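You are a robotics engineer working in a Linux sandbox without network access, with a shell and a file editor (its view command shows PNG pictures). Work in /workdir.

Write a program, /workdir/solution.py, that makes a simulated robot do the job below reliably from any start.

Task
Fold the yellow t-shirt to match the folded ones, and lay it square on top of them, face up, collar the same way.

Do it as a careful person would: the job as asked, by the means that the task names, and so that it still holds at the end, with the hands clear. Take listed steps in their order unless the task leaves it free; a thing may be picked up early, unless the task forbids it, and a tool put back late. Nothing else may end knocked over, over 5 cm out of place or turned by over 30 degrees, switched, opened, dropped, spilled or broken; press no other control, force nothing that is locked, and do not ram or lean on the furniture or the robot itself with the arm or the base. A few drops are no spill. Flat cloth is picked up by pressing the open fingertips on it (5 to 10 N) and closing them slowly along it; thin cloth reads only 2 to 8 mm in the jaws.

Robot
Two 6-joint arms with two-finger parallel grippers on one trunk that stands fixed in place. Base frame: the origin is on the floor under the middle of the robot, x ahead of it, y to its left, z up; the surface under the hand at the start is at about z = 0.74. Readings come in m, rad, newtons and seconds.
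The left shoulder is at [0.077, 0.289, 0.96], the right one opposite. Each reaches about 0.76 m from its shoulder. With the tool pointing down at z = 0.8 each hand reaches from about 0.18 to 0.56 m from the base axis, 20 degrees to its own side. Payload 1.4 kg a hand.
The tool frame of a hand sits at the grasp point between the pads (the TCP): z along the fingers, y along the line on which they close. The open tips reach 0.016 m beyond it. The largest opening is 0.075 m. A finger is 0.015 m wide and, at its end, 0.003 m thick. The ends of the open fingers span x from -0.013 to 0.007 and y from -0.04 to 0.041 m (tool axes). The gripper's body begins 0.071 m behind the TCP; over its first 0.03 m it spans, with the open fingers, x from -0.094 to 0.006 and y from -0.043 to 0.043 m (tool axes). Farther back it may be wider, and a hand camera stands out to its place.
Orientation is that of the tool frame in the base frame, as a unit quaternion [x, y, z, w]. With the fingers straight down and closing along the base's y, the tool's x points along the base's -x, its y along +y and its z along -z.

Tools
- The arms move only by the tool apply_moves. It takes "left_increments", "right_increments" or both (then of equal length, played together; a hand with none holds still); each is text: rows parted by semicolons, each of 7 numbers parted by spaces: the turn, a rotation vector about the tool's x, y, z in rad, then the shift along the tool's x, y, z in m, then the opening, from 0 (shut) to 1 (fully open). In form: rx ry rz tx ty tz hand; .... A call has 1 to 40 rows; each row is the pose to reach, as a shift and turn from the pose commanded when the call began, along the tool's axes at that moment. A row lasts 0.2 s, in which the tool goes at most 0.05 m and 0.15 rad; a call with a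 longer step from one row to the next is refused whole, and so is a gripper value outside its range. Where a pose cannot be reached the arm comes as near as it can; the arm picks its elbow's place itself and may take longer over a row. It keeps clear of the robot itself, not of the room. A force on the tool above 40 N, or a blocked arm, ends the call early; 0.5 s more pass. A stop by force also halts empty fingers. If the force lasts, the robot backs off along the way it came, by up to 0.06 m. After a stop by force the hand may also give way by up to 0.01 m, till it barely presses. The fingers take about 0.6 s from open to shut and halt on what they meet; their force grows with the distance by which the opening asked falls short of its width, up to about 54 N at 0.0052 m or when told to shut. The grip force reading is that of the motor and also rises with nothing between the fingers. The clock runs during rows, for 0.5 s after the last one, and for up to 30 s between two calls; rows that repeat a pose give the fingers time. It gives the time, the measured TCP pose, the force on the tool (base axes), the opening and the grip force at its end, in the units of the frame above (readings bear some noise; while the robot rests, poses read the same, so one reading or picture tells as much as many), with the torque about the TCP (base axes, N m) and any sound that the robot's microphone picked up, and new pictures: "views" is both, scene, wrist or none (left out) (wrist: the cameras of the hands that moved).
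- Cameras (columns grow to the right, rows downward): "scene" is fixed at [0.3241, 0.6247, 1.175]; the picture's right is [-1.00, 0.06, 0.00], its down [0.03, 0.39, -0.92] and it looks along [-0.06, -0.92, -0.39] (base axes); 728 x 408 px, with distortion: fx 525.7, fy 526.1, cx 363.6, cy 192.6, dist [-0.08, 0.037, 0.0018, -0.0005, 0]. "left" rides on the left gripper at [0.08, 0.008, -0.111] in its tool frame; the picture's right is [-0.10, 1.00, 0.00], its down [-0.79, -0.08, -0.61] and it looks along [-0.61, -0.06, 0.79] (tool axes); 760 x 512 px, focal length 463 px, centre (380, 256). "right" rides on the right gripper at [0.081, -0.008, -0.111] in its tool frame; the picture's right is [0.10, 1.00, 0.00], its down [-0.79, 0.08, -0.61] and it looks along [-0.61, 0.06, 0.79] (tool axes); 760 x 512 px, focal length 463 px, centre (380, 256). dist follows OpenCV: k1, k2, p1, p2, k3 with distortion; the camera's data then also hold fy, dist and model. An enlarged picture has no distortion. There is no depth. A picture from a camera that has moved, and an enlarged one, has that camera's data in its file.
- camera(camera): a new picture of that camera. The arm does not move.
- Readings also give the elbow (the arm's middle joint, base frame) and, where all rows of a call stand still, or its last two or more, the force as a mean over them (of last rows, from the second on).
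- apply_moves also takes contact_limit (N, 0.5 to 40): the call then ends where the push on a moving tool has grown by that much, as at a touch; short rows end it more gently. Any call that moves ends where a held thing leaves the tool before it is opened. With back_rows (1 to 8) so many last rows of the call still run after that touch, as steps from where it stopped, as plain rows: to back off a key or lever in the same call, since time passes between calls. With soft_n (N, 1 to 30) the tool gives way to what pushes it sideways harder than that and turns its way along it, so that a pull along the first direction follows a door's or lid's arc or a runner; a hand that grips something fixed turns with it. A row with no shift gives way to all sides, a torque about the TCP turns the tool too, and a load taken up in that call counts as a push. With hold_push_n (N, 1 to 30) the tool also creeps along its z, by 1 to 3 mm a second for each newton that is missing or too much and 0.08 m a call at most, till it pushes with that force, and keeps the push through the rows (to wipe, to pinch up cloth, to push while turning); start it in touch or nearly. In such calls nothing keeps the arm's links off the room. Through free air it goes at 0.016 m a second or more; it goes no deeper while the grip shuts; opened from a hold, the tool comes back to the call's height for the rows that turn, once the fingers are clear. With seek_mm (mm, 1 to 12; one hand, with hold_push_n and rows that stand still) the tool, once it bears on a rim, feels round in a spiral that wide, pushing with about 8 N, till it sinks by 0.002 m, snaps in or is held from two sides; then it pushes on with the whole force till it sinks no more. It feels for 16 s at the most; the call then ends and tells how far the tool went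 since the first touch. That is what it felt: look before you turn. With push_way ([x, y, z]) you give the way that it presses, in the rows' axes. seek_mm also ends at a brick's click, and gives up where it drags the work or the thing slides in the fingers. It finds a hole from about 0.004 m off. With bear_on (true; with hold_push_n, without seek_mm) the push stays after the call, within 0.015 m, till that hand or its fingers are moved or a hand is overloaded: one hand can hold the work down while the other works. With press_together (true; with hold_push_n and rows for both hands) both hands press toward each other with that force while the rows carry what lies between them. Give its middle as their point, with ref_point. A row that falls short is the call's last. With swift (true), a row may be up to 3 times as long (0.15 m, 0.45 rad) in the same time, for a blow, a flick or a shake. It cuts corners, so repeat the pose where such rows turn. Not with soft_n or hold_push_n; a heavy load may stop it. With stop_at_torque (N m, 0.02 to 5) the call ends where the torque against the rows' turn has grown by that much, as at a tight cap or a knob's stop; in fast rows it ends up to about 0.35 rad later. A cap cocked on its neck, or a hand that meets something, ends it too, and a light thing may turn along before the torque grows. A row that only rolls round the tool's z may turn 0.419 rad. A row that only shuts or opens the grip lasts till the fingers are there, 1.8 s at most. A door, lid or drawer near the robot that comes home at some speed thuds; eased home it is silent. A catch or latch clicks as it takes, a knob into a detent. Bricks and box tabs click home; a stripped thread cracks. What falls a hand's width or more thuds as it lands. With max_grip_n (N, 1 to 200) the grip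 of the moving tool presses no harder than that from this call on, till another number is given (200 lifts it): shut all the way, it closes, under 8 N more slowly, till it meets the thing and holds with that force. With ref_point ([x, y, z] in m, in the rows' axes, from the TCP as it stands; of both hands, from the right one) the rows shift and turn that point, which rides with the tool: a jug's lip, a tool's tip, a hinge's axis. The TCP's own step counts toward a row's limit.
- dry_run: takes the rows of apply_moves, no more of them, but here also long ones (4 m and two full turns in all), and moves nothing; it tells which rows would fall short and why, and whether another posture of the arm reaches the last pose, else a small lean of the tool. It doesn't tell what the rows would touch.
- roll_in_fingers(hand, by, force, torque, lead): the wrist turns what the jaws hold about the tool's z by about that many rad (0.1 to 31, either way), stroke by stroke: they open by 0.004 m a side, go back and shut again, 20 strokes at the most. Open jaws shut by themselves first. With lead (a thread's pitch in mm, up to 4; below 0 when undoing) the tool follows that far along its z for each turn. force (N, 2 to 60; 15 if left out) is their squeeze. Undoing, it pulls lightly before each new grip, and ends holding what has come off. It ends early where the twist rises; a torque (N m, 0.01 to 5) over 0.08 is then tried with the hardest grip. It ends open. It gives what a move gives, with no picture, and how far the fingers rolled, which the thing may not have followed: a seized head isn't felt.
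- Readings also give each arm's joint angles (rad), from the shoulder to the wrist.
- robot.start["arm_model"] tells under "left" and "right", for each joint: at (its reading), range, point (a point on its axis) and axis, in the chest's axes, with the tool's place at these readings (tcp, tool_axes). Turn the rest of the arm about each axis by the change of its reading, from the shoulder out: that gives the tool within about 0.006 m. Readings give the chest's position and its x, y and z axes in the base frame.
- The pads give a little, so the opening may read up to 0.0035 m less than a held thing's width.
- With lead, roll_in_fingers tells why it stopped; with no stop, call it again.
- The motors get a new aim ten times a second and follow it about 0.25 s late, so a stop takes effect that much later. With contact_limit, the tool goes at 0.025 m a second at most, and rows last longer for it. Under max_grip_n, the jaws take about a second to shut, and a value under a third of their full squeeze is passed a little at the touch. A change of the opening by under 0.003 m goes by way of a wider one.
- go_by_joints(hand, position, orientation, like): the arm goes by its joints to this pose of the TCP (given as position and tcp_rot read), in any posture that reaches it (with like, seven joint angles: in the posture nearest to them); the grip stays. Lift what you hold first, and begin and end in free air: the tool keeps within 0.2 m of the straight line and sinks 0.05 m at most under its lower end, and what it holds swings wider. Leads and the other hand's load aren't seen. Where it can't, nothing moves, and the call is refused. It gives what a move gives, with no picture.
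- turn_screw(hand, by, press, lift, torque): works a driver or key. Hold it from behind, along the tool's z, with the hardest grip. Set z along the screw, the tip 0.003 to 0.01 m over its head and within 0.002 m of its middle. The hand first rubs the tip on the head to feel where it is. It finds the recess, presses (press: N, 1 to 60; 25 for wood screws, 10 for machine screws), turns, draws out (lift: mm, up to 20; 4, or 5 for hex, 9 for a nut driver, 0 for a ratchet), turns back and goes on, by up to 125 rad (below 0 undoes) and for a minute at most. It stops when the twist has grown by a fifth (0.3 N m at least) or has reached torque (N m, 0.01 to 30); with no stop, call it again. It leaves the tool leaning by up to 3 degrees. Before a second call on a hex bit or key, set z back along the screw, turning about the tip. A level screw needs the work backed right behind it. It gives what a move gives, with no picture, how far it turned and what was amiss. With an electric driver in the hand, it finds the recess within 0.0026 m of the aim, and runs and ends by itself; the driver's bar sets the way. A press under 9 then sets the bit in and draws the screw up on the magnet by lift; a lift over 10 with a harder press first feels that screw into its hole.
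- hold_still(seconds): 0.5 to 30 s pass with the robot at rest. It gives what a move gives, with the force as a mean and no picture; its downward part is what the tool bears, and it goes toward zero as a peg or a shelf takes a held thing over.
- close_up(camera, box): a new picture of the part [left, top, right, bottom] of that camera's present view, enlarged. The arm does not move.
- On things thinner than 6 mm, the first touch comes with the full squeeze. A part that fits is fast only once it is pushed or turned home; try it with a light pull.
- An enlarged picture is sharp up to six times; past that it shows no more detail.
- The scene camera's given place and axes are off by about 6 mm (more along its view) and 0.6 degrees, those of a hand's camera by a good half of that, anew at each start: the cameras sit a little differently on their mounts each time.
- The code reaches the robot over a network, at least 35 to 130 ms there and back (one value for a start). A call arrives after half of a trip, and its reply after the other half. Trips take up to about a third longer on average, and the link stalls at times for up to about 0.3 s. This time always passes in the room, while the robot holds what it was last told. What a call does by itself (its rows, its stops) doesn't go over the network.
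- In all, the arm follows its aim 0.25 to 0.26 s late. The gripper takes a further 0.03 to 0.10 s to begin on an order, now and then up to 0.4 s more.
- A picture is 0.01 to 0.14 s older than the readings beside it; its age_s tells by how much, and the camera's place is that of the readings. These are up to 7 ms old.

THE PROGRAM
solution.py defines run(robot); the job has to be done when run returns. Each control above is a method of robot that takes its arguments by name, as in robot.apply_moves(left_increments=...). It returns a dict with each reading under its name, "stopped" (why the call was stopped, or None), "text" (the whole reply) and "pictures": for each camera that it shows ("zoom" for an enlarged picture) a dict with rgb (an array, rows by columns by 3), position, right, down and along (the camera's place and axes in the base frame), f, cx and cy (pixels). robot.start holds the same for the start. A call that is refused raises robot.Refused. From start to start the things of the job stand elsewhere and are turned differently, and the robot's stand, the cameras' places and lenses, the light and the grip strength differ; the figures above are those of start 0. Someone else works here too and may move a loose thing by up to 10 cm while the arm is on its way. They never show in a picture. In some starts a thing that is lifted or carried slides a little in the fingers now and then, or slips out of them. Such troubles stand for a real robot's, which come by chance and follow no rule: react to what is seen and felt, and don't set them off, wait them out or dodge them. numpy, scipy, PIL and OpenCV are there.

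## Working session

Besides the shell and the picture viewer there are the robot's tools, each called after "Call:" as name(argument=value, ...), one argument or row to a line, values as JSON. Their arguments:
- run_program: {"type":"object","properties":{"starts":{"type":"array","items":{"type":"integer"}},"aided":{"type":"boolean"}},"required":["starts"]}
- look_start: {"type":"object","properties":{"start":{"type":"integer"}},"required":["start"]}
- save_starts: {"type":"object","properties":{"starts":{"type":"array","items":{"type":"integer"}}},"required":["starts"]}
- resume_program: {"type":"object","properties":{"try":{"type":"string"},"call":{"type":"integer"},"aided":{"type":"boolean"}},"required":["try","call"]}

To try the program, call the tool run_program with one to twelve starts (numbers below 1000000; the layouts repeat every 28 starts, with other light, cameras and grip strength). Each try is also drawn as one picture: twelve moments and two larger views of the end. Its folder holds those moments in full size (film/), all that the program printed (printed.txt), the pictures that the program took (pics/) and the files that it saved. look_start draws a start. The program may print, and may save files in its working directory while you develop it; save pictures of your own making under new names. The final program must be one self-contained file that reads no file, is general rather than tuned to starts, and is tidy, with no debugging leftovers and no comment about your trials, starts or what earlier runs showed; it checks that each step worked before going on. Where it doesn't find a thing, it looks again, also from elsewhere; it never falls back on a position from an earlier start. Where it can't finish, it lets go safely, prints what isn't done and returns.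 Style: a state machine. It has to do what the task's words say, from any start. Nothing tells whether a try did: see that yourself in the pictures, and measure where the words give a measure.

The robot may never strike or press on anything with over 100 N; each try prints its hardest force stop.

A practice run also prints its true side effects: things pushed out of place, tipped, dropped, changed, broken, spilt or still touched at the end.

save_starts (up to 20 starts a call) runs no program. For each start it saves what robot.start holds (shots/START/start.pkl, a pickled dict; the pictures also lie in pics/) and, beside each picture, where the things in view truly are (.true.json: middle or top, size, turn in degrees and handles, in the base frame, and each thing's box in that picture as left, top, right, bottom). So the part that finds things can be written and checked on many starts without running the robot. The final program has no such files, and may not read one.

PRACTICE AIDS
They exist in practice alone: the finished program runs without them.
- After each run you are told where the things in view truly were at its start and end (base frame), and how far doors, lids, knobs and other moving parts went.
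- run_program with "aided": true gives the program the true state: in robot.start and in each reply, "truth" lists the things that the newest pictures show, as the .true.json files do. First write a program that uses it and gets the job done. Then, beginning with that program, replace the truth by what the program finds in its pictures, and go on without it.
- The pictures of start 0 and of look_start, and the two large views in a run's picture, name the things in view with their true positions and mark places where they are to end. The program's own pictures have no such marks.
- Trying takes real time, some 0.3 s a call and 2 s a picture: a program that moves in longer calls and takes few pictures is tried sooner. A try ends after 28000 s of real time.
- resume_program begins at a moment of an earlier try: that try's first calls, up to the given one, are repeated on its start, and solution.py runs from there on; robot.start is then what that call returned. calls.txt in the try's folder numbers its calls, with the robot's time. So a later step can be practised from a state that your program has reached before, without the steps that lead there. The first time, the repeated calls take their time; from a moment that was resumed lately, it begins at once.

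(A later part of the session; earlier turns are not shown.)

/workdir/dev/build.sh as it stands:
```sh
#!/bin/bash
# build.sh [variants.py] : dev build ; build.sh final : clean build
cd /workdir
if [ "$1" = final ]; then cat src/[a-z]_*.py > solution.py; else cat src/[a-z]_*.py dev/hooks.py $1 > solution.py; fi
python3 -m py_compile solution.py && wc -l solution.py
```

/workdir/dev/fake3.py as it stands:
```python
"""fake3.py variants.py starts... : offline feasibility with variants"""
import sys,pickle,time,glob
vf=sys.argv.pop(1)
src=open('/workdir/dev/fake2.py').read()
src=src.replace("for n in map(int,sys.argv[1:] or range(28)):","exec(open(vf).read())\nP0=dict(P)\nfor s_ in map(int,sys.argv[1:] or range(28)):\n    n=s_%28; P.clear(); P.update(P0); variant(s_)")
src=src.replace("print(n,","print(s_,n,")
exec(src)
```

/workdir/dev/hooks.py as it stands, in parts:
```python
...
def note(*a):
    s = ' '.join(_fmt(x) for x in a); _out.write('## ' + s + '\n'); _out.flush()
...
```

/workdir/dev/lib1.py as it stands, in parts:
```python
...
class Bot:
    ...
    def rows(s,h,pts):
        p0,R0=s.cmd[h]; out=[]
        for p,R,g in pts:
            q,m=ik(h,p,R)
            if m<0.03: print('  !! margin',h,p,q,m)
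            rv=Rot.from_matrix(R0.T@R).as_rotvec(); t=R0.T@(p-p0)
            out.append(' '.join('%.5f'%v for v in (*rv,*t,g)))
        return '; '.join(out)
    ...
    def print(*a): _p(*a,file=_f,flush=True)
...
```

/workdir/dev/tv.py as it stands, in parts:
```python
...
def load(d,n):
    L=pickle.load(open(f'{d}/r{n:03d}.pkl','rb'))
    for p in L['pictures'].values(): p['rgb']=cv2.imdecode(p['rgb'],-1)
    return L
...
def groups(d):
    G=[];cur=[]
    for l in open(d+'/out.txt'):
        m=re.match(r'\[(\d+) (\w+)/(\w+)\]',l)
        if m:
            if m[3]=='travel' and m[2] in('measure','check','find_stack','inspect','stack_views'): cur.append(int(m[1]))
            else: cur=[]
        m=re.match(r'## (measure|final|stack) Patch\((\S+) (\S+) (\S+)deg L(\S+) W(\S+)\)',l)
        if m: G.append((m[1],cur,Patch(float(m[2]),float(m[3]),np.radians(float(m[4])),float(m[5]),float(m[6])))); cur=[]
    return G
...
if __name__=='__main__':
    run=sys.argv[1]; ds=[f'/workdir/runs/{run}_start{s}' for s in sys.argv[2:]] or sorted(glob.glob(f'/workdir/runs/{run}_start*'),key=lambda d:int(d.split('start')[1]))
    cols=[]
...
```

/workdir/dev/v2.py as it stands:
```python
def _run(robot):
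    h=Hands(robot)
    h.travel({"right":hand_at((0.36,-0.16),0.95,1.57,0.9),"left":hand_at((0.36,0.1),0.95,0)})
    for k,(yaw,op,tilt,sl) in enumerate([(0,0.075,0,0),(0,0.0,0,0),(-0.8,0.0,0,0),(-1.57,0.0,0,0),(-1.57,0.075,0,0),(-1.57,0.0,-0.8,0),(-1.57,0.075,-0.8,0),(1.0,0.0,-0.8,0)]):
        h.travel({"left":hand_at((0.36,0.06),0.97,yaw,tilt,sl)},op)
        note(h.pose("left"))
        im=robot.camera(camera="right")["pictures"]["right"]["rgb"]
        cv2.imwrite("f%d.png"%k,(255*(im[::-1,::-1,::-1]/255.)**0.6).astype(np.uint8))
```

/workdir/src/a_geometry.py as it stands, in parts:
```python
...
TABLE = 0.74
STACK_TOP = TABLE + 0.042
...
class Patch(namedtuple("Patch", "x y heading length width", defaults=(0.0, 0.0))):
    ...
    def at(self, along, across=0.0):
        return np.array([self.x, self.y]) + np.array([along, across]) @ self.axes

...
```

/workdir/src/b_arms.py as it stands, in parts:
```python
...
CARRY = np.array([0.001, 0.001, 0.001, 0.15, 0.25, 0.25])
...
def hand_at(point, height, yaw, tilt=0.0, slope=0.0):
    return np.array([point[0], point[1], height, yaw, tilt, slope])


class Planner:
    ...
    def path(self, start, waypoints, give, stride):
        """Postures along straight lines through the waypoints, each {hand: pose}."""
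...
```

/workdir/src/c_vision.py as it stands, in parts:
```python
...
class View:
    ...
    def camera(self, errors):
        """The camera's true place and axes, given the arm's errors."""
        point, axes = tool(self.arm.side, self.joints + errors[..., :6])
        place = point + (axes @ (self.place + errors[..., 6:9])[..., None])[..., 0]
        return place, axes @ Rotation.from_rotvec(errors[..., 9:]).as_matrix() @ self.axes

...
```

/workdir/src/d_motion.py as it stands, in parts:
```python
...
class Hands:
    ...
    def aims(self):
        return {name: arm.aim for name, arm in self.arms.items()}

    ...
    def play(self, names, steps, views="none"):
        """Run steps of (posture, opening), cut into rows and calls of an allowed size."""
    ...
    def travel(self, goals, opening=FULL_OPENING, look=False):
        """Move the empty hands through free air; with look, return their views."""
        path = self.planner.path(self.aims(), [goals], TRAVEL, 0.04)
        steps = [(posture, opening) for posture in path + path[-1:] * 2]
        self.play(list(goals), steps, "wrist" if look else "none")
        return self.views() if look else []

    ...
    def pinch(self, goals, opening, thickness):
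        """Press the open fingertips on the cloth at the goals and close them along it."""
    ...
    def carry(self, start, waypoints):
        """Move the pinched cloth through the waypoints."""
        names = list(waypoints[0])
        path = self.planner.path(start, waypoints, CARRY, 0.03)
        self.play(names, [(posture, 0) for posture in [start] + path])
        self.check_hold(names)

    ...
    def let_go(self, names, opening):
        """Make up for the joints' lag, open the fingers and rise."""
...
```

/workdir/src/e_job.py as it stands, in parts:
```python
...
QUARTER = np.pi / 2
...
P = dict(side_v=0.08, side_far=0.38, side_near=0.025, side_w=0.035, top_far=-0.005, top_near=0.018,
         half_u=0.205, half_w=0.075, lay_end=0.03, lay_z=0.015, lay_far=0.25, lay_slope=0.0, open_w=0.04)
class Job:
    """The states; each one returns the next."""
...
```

View /workdir/dev/m.png

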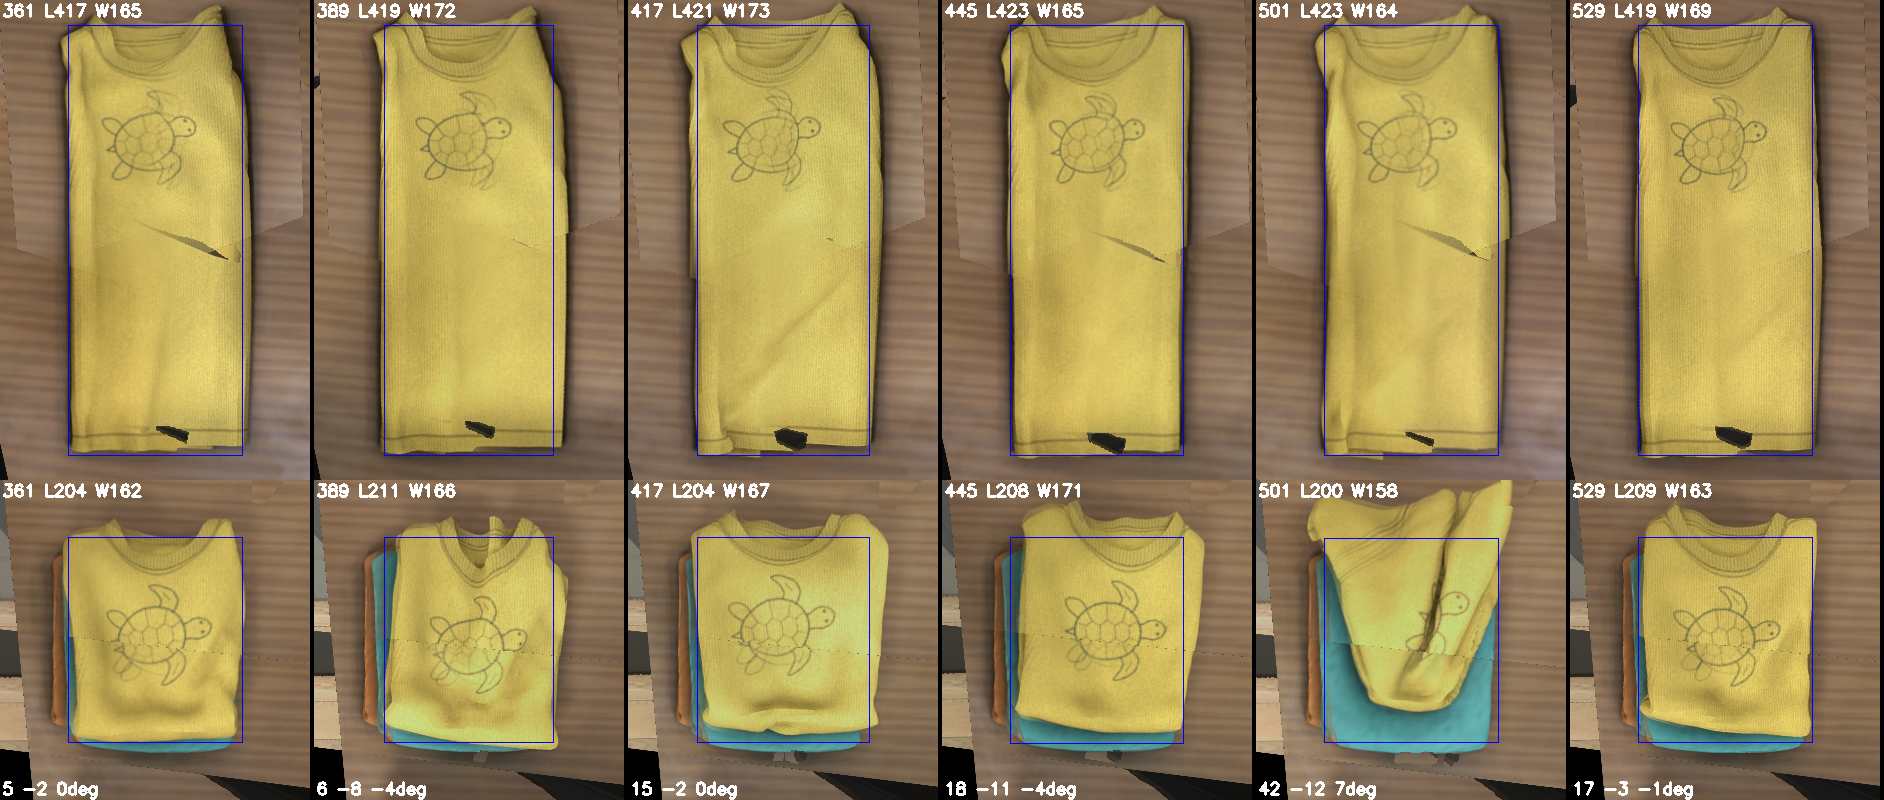

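View /workdir/dev/m2.png

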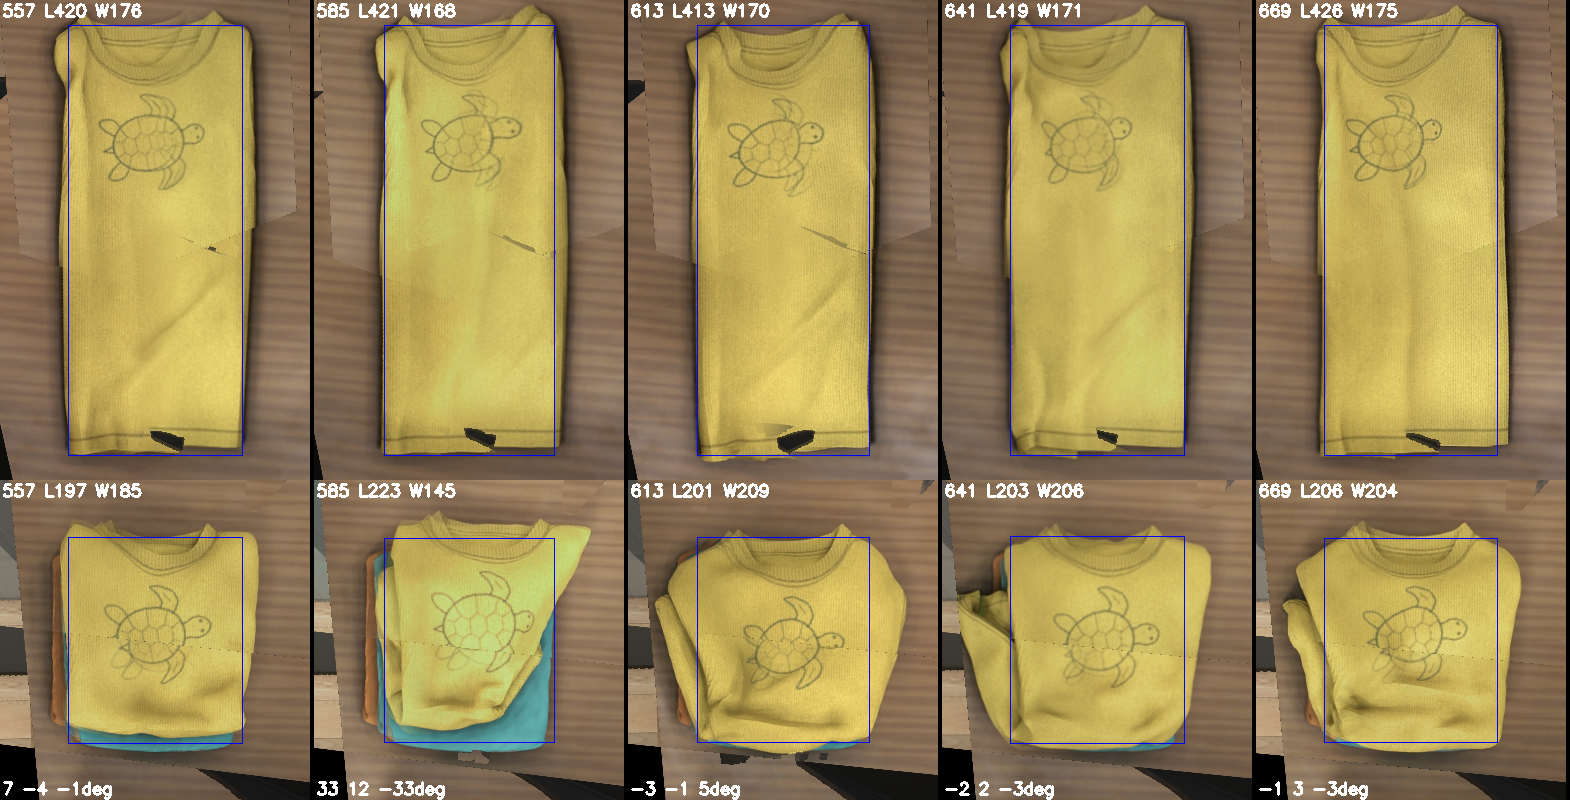

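```bash
cd /workdir; cat > dev/obs.py <<'EOF'
"""obs.py run cam starts... : rows of observer pictures"""
import sys,glob,re,pickle,cv2,numpy as np
run,cam=sys.argv[1:3]; rows=[]
for s in sys.argv[3:]:
    d=f'/workdir/runs/{run}_start{s}'; ims=[]
    for l in open(d+'/out.txt'):
        m=re.match(r'\[(\d+) (\w+)/_obs\]',l)
        if m:
            L=pickle.load(open(f'{d}/r{int(m[1]):03d}.pkl','rb'))
            for c in cam.split(','):
              if c in L['pictures']:
                im=cv2.imdecode(L['pictures'][c]['rgb'],-1)[...,::-1]; im=cv2.resize(im,(456,300),interpolation=cv2.INTER_AREA)
                cv2.putText(im,s,(4,18),0,0.6,(0,0,255),2); ims.append(im)
    rows.append(np.hstack(ims))
W=max(r.shape[1] for r in rows); cv2.imwrite('/workdir/dev/m.png',np.vstack([np.pad(r,((0,0),(0,W-r.shape[1]),(0,0))) for r in rows]))
EOF
python3 dev/obs.py 014 right 361 389 501 585; cp dev/m.png dev/m2.png; python3 dev/obs.py 014 scene 361 389 501 585; cp dev/m.png dev/m3.png;  python3 dev/obs.py 014 left 361 389 501 585; grep -A1 "single/pinch" runs/014_*/out.txt | grep " l tip" | awk 'NR%2==0'
```

```text
runs/014_start361/out.txt-   l tip [0.454 0.033 0.742] ang [-88.  -1.   0.] F [-3.7  3.  10.6] w 0.0070 gf 20
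runs/014_start389/out.txt-   l tip [0.462 0.032 0.74 ] ang [-86.  -1.   2.] F [-7.6  6.1  9.5] w 0.0070 gf 21
runs/014_start417/out.txt-   l tip [0.457 0.022 0.74 ] ang [-88.  -1.   0.] F [ 6.2 -5.7 12.1] w 0.0039 gf 52
runs/014_start445/out.txt-   l tip [0.459 0.033 0.739] ang [-87.  -1.  -0.] F [ 0.9 -1.3 11.1] w 0.0085 gf 8
runs/014_start501/out.txt-   l tip [0.463 0.03  0.741] ang [-87.  -0.   0.] F [ 2.5 -2.7 11.2] w 0.0079 gf 6
runs/014_start529/out.txt-   l tip [0.469 0.03  0.739] ang [-87.  -1.   2.] F [-5.4  5.7  8.7] w 0.0044 gf 45
runs/014_start557/out.txt-   l tip [0.465 0.032 0.74 ] ang [-88.  -1.   2.] F [-5.7  5.  10.7] w 0.0075 gf 7
runs/014_start585/out.txt-   l tip [0.458 0.035 0.74 ] ang [-86.  -1.   1.] F [ 2.2 -1.   8.9] w 0.0072 gf 6
```

View /workdir/dev/m2.png

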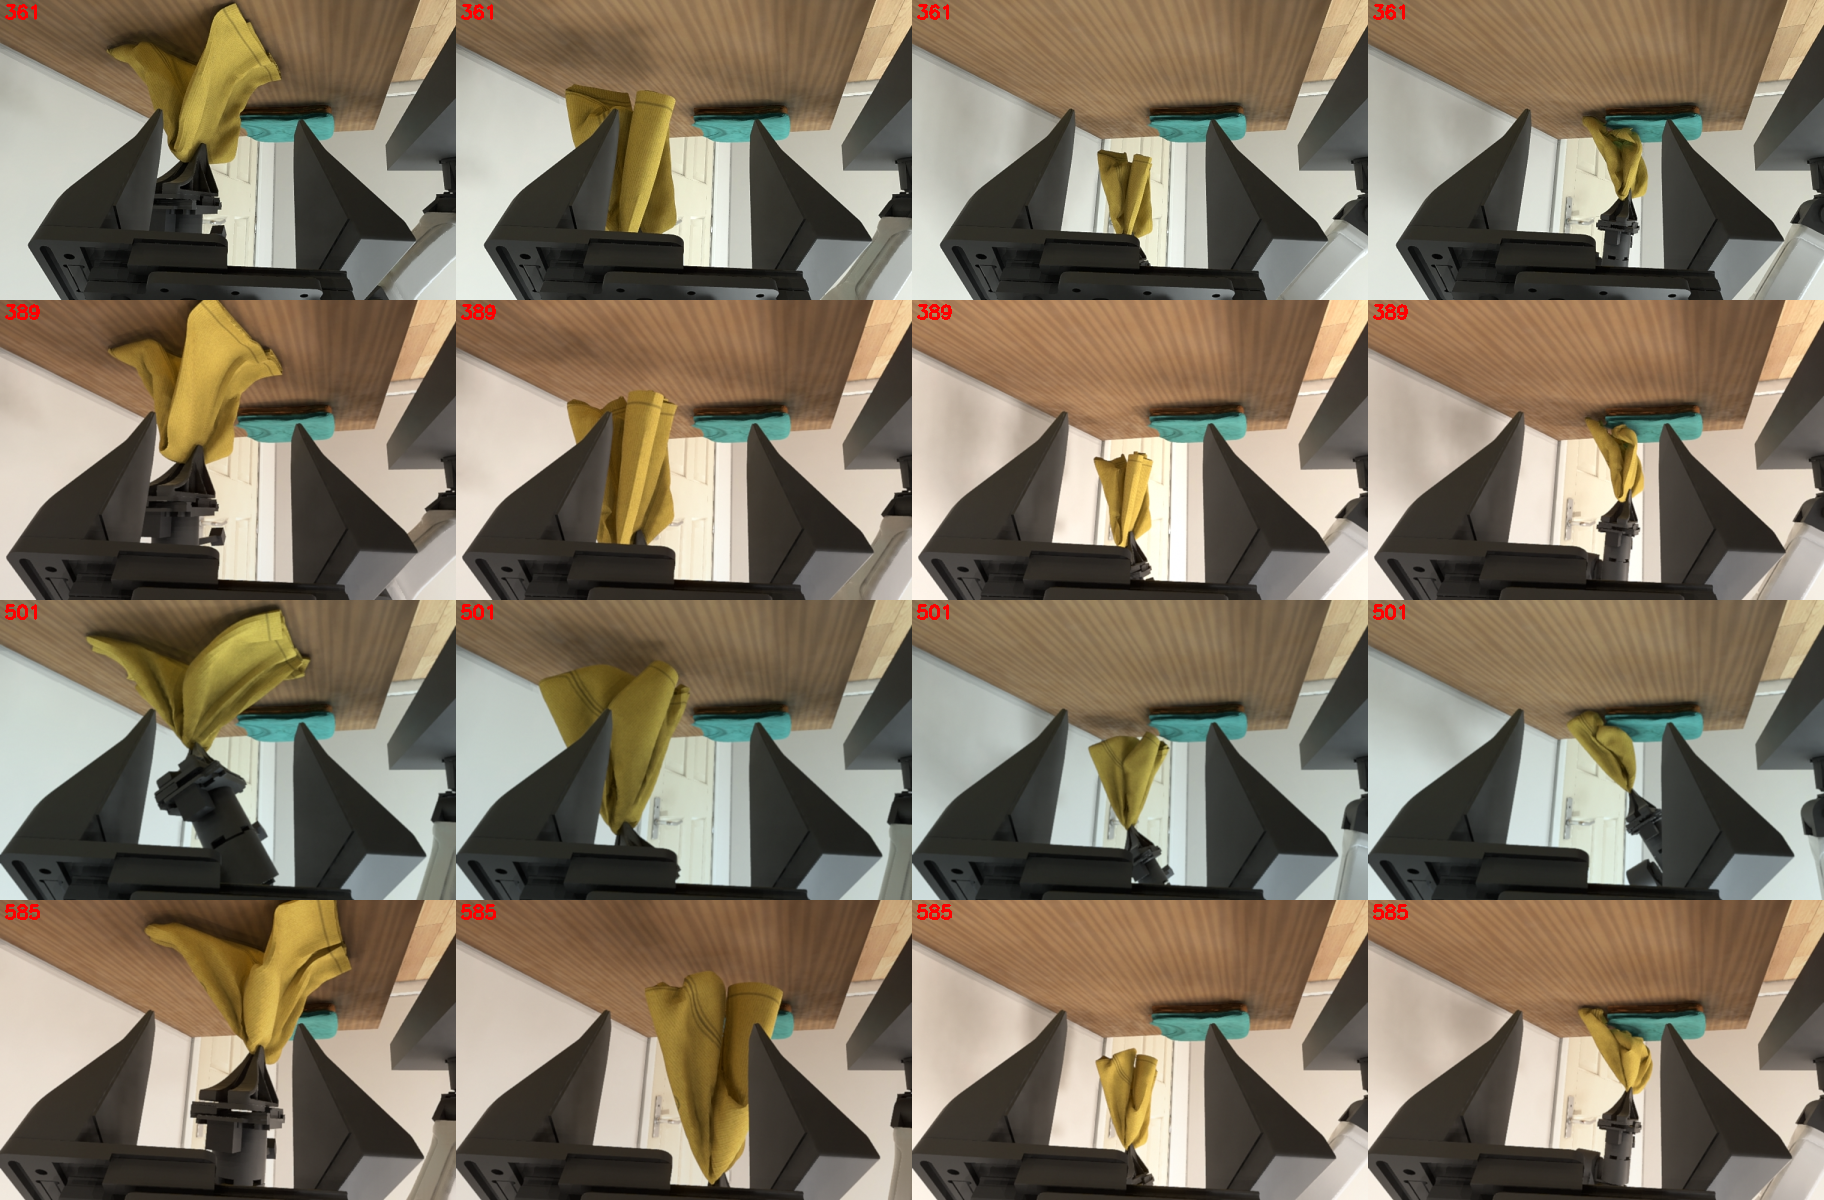

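View /workdir/dev/m3.png

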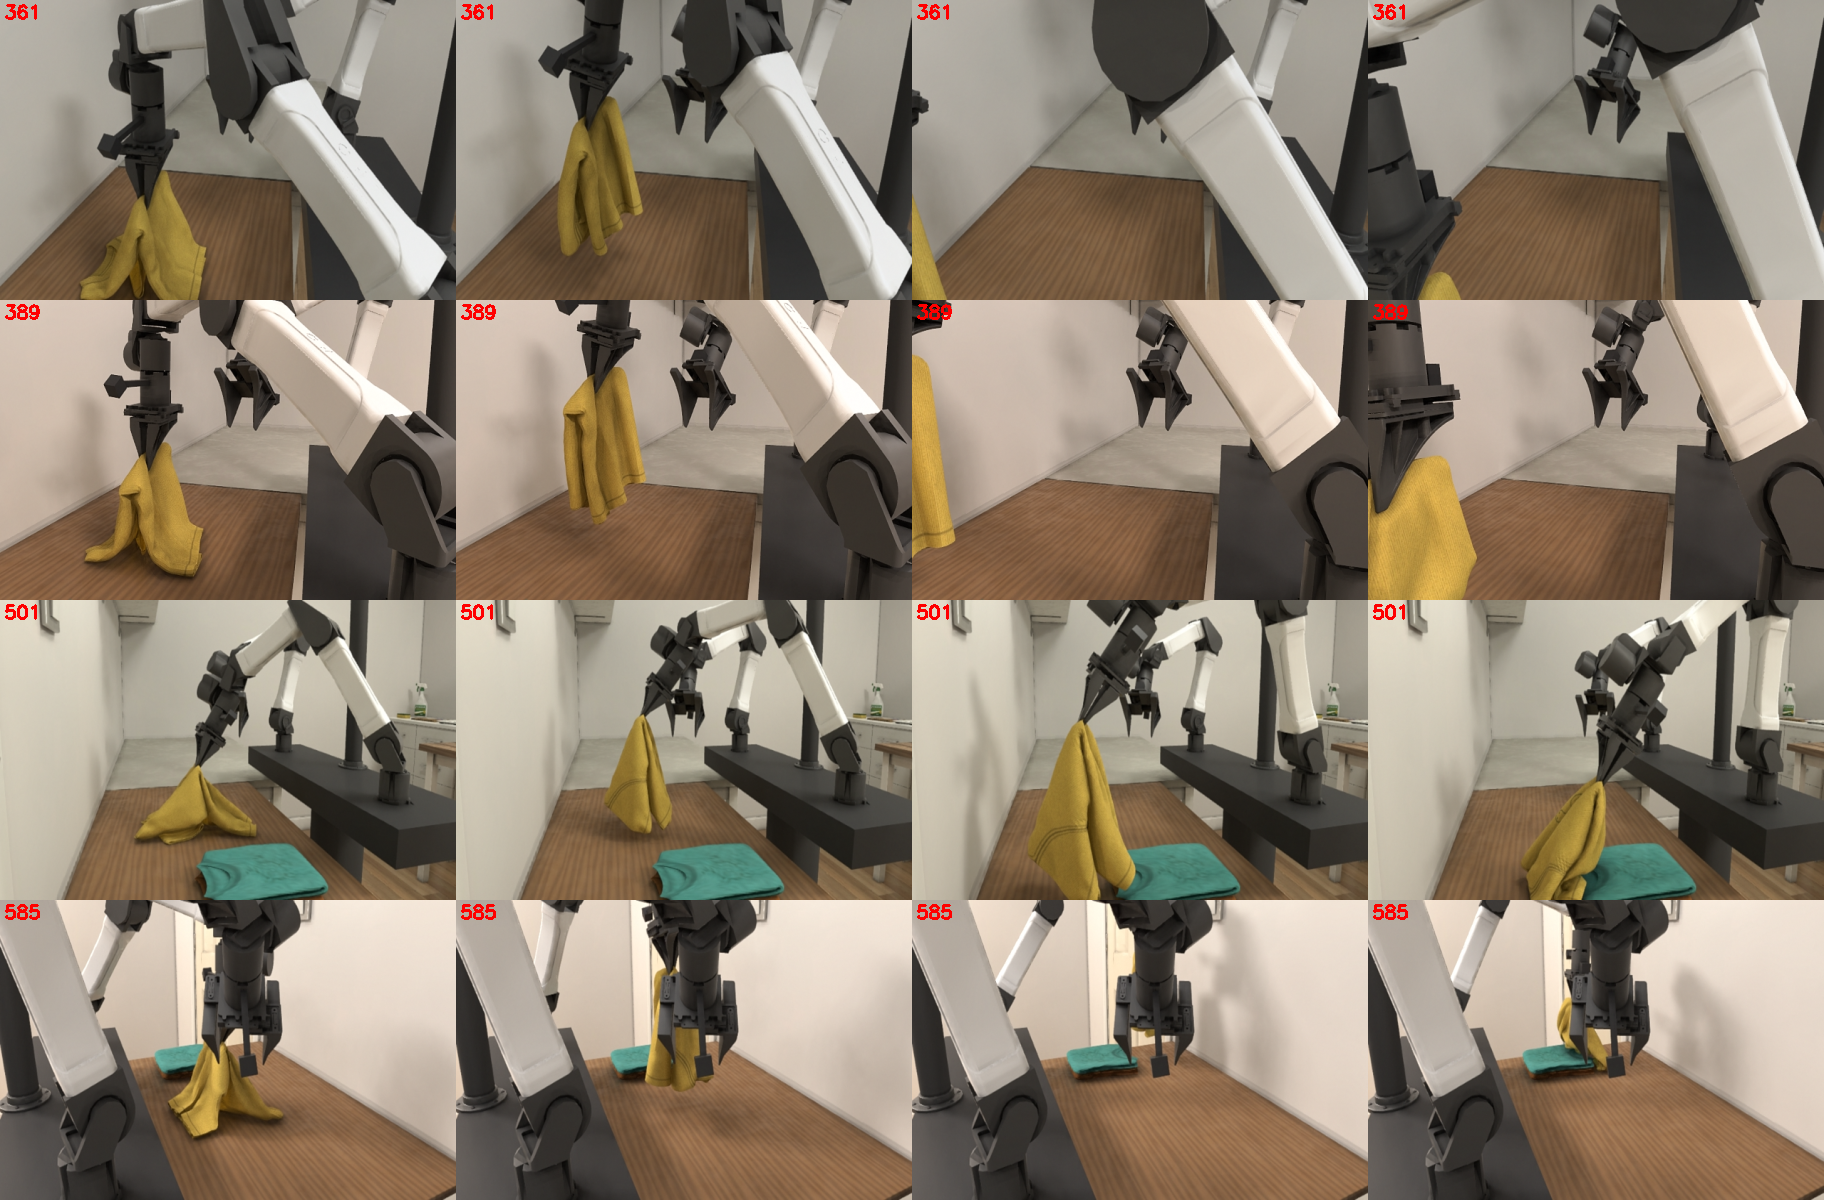

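View /workdir/dev/m.png

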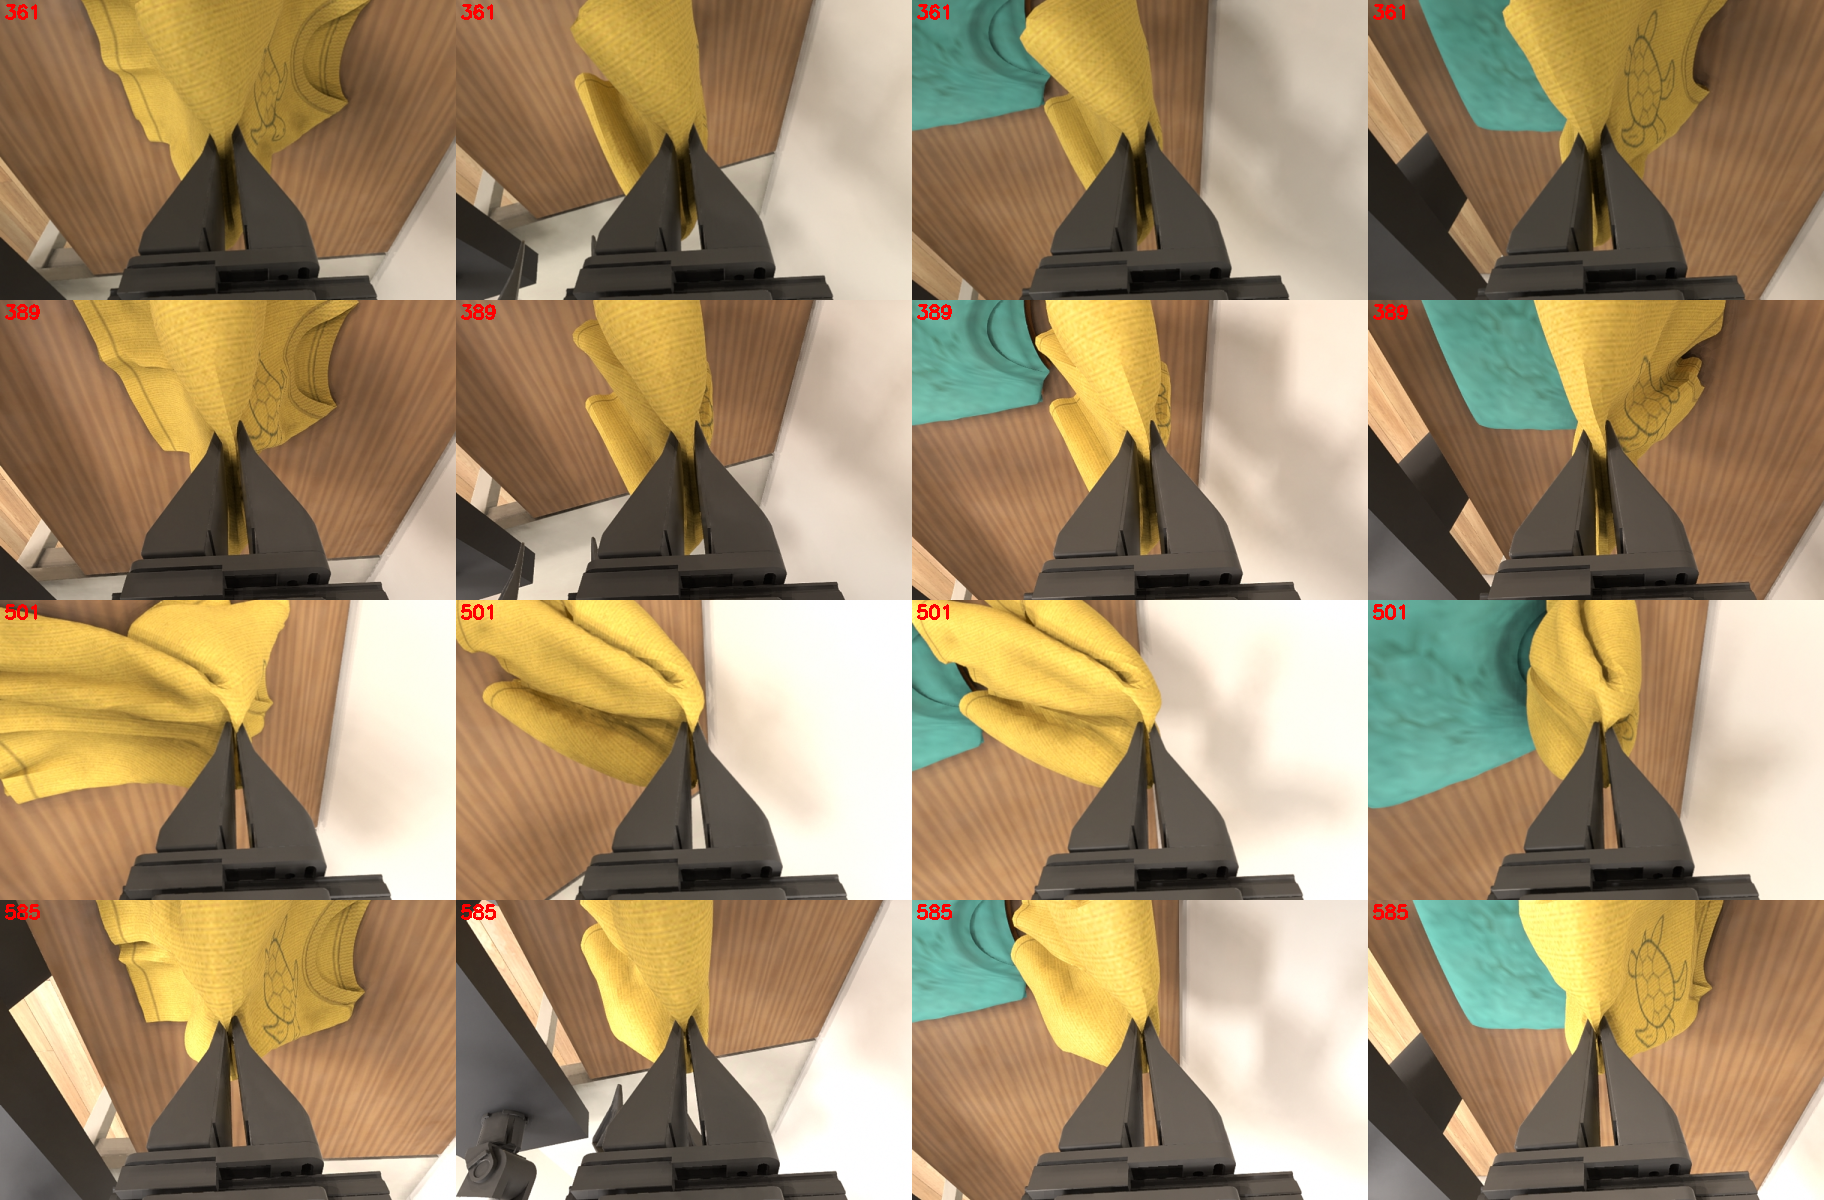

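```bash
cd /workdir; for d in runs/012_* runs/014_*; do echo "$d $(grep -A1 -E '(single|lay_on_stack)/(pinch|carry)' $d/out.txt | grep ' l tip' | tail -n +2 | sed -E 's/.*tip \[([^]]*)\].*F \[([^]]*)\] w ([0-9.]*) gf ([0-9]*)/\3 \4 F(\2) /' | head -2| tr '\n' '|') $(grep '## final' $d/out.txt | cut -c10-)"; done; cat runs/014_start501/out.txt | sed -n 28,60p
```

```text
runs/012_start1008 0.0063 19 F(-1.   2.2  8.4) |0.0051 54 F( 6.4 -1.7  0. ) | Patch(0.002 -0.010 -2.9deg L0.206 W0.173) 0.0051 1.0000 0.0362
runs/012_start1009 0.0065 25 F(-2.1  3.9  6.5) |0.0060 24 F( 0.8 -1.2  1.9) | Patch(0.031 -0.006 -9.0deg L0.187 W0.181) 0.0210 1.0000 0.0326
runs/012_start1011 0.0064 22 F(-6.4  6.5  7.6) |0.0059 21 F( 6.9  2.5 -1.3) | Patch(0.012 0.007 5.2deg L0.203 W0.169) 0.0054 1.0000 0.0351
runs/012_start1012 0.0045 60 F(-2.4  1.3 10. ) |0.0044 59 F( 6.5  2.  -1.5) | Patch(0.005 0.007 -0.4deg L0.211 W0.170) 0.0048 1.0000 0.0364
runs/012_start1015 0.0068 10 F(-7.7  6.7  8.3) |0.0065 7 F( 5.1 -1.5 -1.4) | Patch(0.023 -0.005 3.5deg L0.210 W0.163) 0.0066 1.0000 0.0342
runs/012_start1018 0.0035 42 F( 1.3 -0.9  8.6) |0.0035 42 F(-3.9  0.2  0.4) | Patch(0.020 0.015 -2.6deg L0.205 W0.200) 0.0118 1.0000 0.0402
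runs/012_start1022 0.0068 14 F(-3.8  4.5 11.3) |0.0040 51 F( 4.6  0.1 -1.5) | Patch(0.006 0.001 4.4deg L0.216 W0.176) 0.0051 1.0000 0.0385
runs/012_start1023 0.0074 52 F(-3.7  3.8 10.3) |0.0070 52 F( 4.4  2.6 -0.2) | Patch(0.017 -0.003 9.6deg L0.208 W0.192) 0.0115 1.0000 0.0407
runs/012_start1024 0.0050 51 F( 3.4 -1.   9. ) |0.0049 50 F(-4.2 -0.1 -0.5) | Patch(0.004 -0.003 -0.4deg L0.217 W0.172) 0.0059 0.9450 0.0376
runs/012_start1025 0.0087 7 F( 1.3 -2.4 10.8) |0.0037 40 F( 6.8  0.8 -0.6) | Patch(0.012 -0.002 -2.9deg L0.191 W0.170) 0.0078 1.0000 0.0327
runs/012_start1028 0.0043 40 F(-6.5  5.9 11.6) |0.0045 40 F( 6.   2.3 -0.3) | Patch(0.001 0.002 3.4deg L0.203 W0.183) 0.0062 1.0000 0.0379
runs/012_start1032 0.0059 31 F( 1.4 -1.   9.2) |0.0055 50 F( 6.6  0.  -0.4) | Patch(0.008 -0.003 -5.1deg L0.205 W0.160) 0.0071 1.0000 0.0331
runs/014_start361 0.0070 20 F(-3.7  3.  10.6) |0.0066 18 F( 2.  -1.5 -2.9) | Patch(0.005 -0.002 0.5deg L0.204 W0.162) 0.0053 1.0000 0.0337
runs/014_start389 0.0070 21 F(-7.6  6.1  9.5) |0.0068 19 F( 2.1 -0.8 -2.8) | Patch(0.006 -0.008 -4.4deg L0.211 W0.166) 0.0046 1.0000 0.0352
runs/014_start417 0.0039 52 F( 6.2 -5.7 12.1) |0.0038 52 F( 0.3  0.3 -3.9) | Patch(0.015 -0.002 0.3deg L0.204 W0.167) 0.0167 1.0000 0.0352
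runs/014_start445 0.0085 8 F( 0.9 -1.3 11.1) |0.0042 45 F( 6.8 -7.2  0.3) | Patch(0.018 -0.011 -4.4deg L0.208 W0.171) 0.0048 1.0000 0.0361
runs/014_start473  
runs/014_start501 0.0079 6 F( 2.5 -2.7 11.2) |0.0028 44 F( 6.2 -7.8 -1.3) | Patch(0.042 -0.012 7.2deg L0.200 W0.158) 0.0155 1.0000 0.0304
runs/014_start529 0.0044 45 F(-5.4  5.7  8.7) |0.0044 45 F( 3.9 -5.  -0.1) | Patch(0.017 -0.003 -1.3deg L0.209 W0.163) 0.0046 1.0000 0.0345
runs/014_start557 0.0075 7 F(-5.7  5.  10.7) |0.0036 48 F( 6.8 -6.1 -0.2) | Patch(0.007 -0.004 -1.0deg L0.197 W0.185) 0.0053 1.0000 0.0369
runs/014_start585 0.0072 6 F( 2.2 -1.   8.9) |0.0035 50 F( 6.9 -5.4  2.5) | Patch(0.033 0.012 -32.6deg L0.223 W0.145) 0.0270 1.0000 0.0292
runs/014_start613  Patch(-0.003 -0.001 5.3deg L0.201 W0.209) 0.0088 1.0000 0.0415
runs/014_start641  Patch(-0.002 0.002 -2.7deg L0.203 W0.206) 0.0090 1.0000 0.0418
runs/014_start669  Patch(-0.001 0.003 -3.0deg L0.206 W0.204) 0.0076 1.0000 0.0420
[16 single/travel] t=64.2 real=4 
[17 single/pinch] t=65.6 real=1 
   l tip [0.462 0.031 0.783] ang [-88.  -0.   0.] F [-1.   0.7  1.8] w 0.0448 gf 0
[18 single/pinch] t=68.9 real=70 
   l tip [0.463 0.03  0.741] ang [-87.  -0.   0.] F [ 2.5 -2.7 11.2] w 0.0079 gf 6
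[19 single/carry] t=72.1 real=70 
   l tip [0.456 0.032 0.883] ang [-88.  -3.  34.] F [ 6.2 -7.8 -1.3] w 0.0028 gf 44
[20 single/_obs] t=-1.0 real=3 
[21 single/_obs] t=-1.0 real=5 
[22 single/_obs] t=-1.0 real=5 
[23 single/carry] t=74.5 real=37 
   l tip [0.49  0.027 0.998] ang [-88.   1.  41.] F [-0.1 -1.9 -4.5] w 0.0028 gf 44
[24 single/_obs] t=-1.0 real=5 
[25 single/_obs] t=-1.0 real=4 
[26 single/_obs] t=-1.0 real=5 
[27 single/carry] t=78.5 real=55 
   l tip [0.548 0.337 1.006] ang [-89.  -1.  37.] F [ 5.  -0.4 -0.2] w 0.0028 gf 44
[28 single/_obs] t=-1.0 real=4 
[29 single/_obs] t=-1.0 real=4 
[30 single/_obs] t=-1.0 real=4 
[31 single/carry] t=80.9 real=33 
   l tip [0.436 0.338 0.912] ang [-90.  -0.  33.] F [ 5.6 -1.2 -0.1] w 0.0030 gf 45
[32 single/_obs] t=-1.0 real=3 
[33 single/_obs] t=-1.0 real=5 
[34 single/_obs] t=-1.0 real=4 
[35 single/carry] t=84.1 real=62 
   l tip [0.318 0.339 0.806] ang [-91.  -0.  15.] F [ 1.1 -0.7  1.9] w 0.0030 gf 44
[36 single/let_go] t=86.3 real=49 
   l tip [0.312 0.34  0.883] ang [-91.  -0.  15.] F [-0.3 -0.3 -2.3] w 0.0397 gf 0
[37 stack_views/travel] t=90.7 real=6 
[38 stack_views/travel] t=92.5 real=4 
[39 stack_views/travel] t=96.6 real=6 
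## final Patch(0.042 -0.012 7.2deg L0.200 W0.158) 0.0155 1.0000 0.0304
```

```bash
cd /workdir; cat > dev/v15.py <<'EOF'
OBS = hand_at((0.30, -0.12), 0.97, 0.6, 0.9)
def _obs(hands, cams=("left", "right", "scene")):
    for c in cams: hands.robot.camera(camera=c)
def single(self):
    hands, strip = self.hands, self.strip
    hands.travel({"right": OBS})
    stack = self.stack
    fold = P["half_u"] - strip.length / 2
    def line(patch, along, height, slope=0.0):
        return {"left": hand_at(patch.at(along), height, patch.heading - QUARTER, 0, slope)}
    hands.travel(line(strip, fold, TABLE + 0.10), P["half_w"], look=True)
    held = hands.pinch(line(strip, fold, TABLE), P["half_w"], 0.015)
    if P["double"]:
        hands.carry(held, [line(strip, fold, TABLE + 0.025)])
        hands.play(["left"], [(hands.aims(), P["half_w"])] * 3)
        _obs(hands)
        held = hands.pinch(line(strip, fold, TABLE), P["half_w"], 0.015)
    end = -stack.length / 2 + P["lay_end"]
    s, top = P["slope"], P["top"]
    hands.carry(held, [line(strip, fold, TABLE + 0.12), line(strip, fold + 0.03, STACK_TOP + top)]); _obs(hands)
    hands.carry(hands.aims(), [line(stack, end + P["lay_far"], STACK_TOP + top)]); _obs(hands)
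    hands.carry(hands.aims(), [line(stack, end + 0.1, STACK_TOP + 0.10, 0.5 * s)]); _obs(hands)
    hands.carry(hands.aims(), [line(stack, end + 0.035, STACK_TOP + 0.045, s), line(stack, end, STACK_TOP + P["lay_z"], s)])
    if P["double"]:
        here = hands.aims()
        hands.play(["left"], [(here, 0.03)] * 3 + [(q, 0.03) for q in hands.planner.path(here, [line(stack, end - 0.06, STACK_TOP + 0.045, 0.0), line(stack, end - 0.06, STACK_TOP + 0.12, 0.0)], CARRY, 0.02)])
    else:
        hands.let_go(["left"], P["open_w"])
    return self.check
def variant(s):
    k = s // 28 % 3
    P.update(slope=0.0, top=0.24, double=False)
    P.update([dict(), dict(double=True, lay_end=0.055, slope=0.5, top=0.21, lay_far=0.22), dict(side_v=0.073, top_near=0.04, top_far=0.005)][k])
    Job.lay_on_stack = single
    note(P)
EOF
S=$(python3 -c "print(*[l+28*k for k in range(15,18) for l in (1,7,10,14)])"); echo $S; python3 dev/fake3.py dev/v15.py 449 455 458 462 421; dev/build.sh dev/v15.py
```

```text
421 427 430 434 449 455 458 462 477 483 486 490
449 1 15s rows 234 <module>/single c3 p1 a62 j30
455 7 15s rows 239 
458 10 13s rows 238 <module>/single c10 p2 a65 j31
462 14 11s rows 240 fold_sides/carry c0 p0 a34 j22
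421 1 12s rows 227 
730 solution.py
```

```bash
cd /workdir; sed -i 's/line(stack, end - 0.06, STACK_TOP + 0.045, 0.0), line(stack, end - 0.06, STACK_TOP + 0.12, 0.0)/line(stack, end - 0.035, STACK_TOP + 0.04, 0.0), line(stack, end - 0.035, STACK_TOP + 0.12, 0.0)/' dev/v15.py; python3 dev/fake3.py dev/v15.py 449 458; dev/build.sh dev/v15.py
```

```text
449 1 9s rows 233 
458 10 8s rows 237 <module>/single c2 p0 a43 j23
730 solution.py
```

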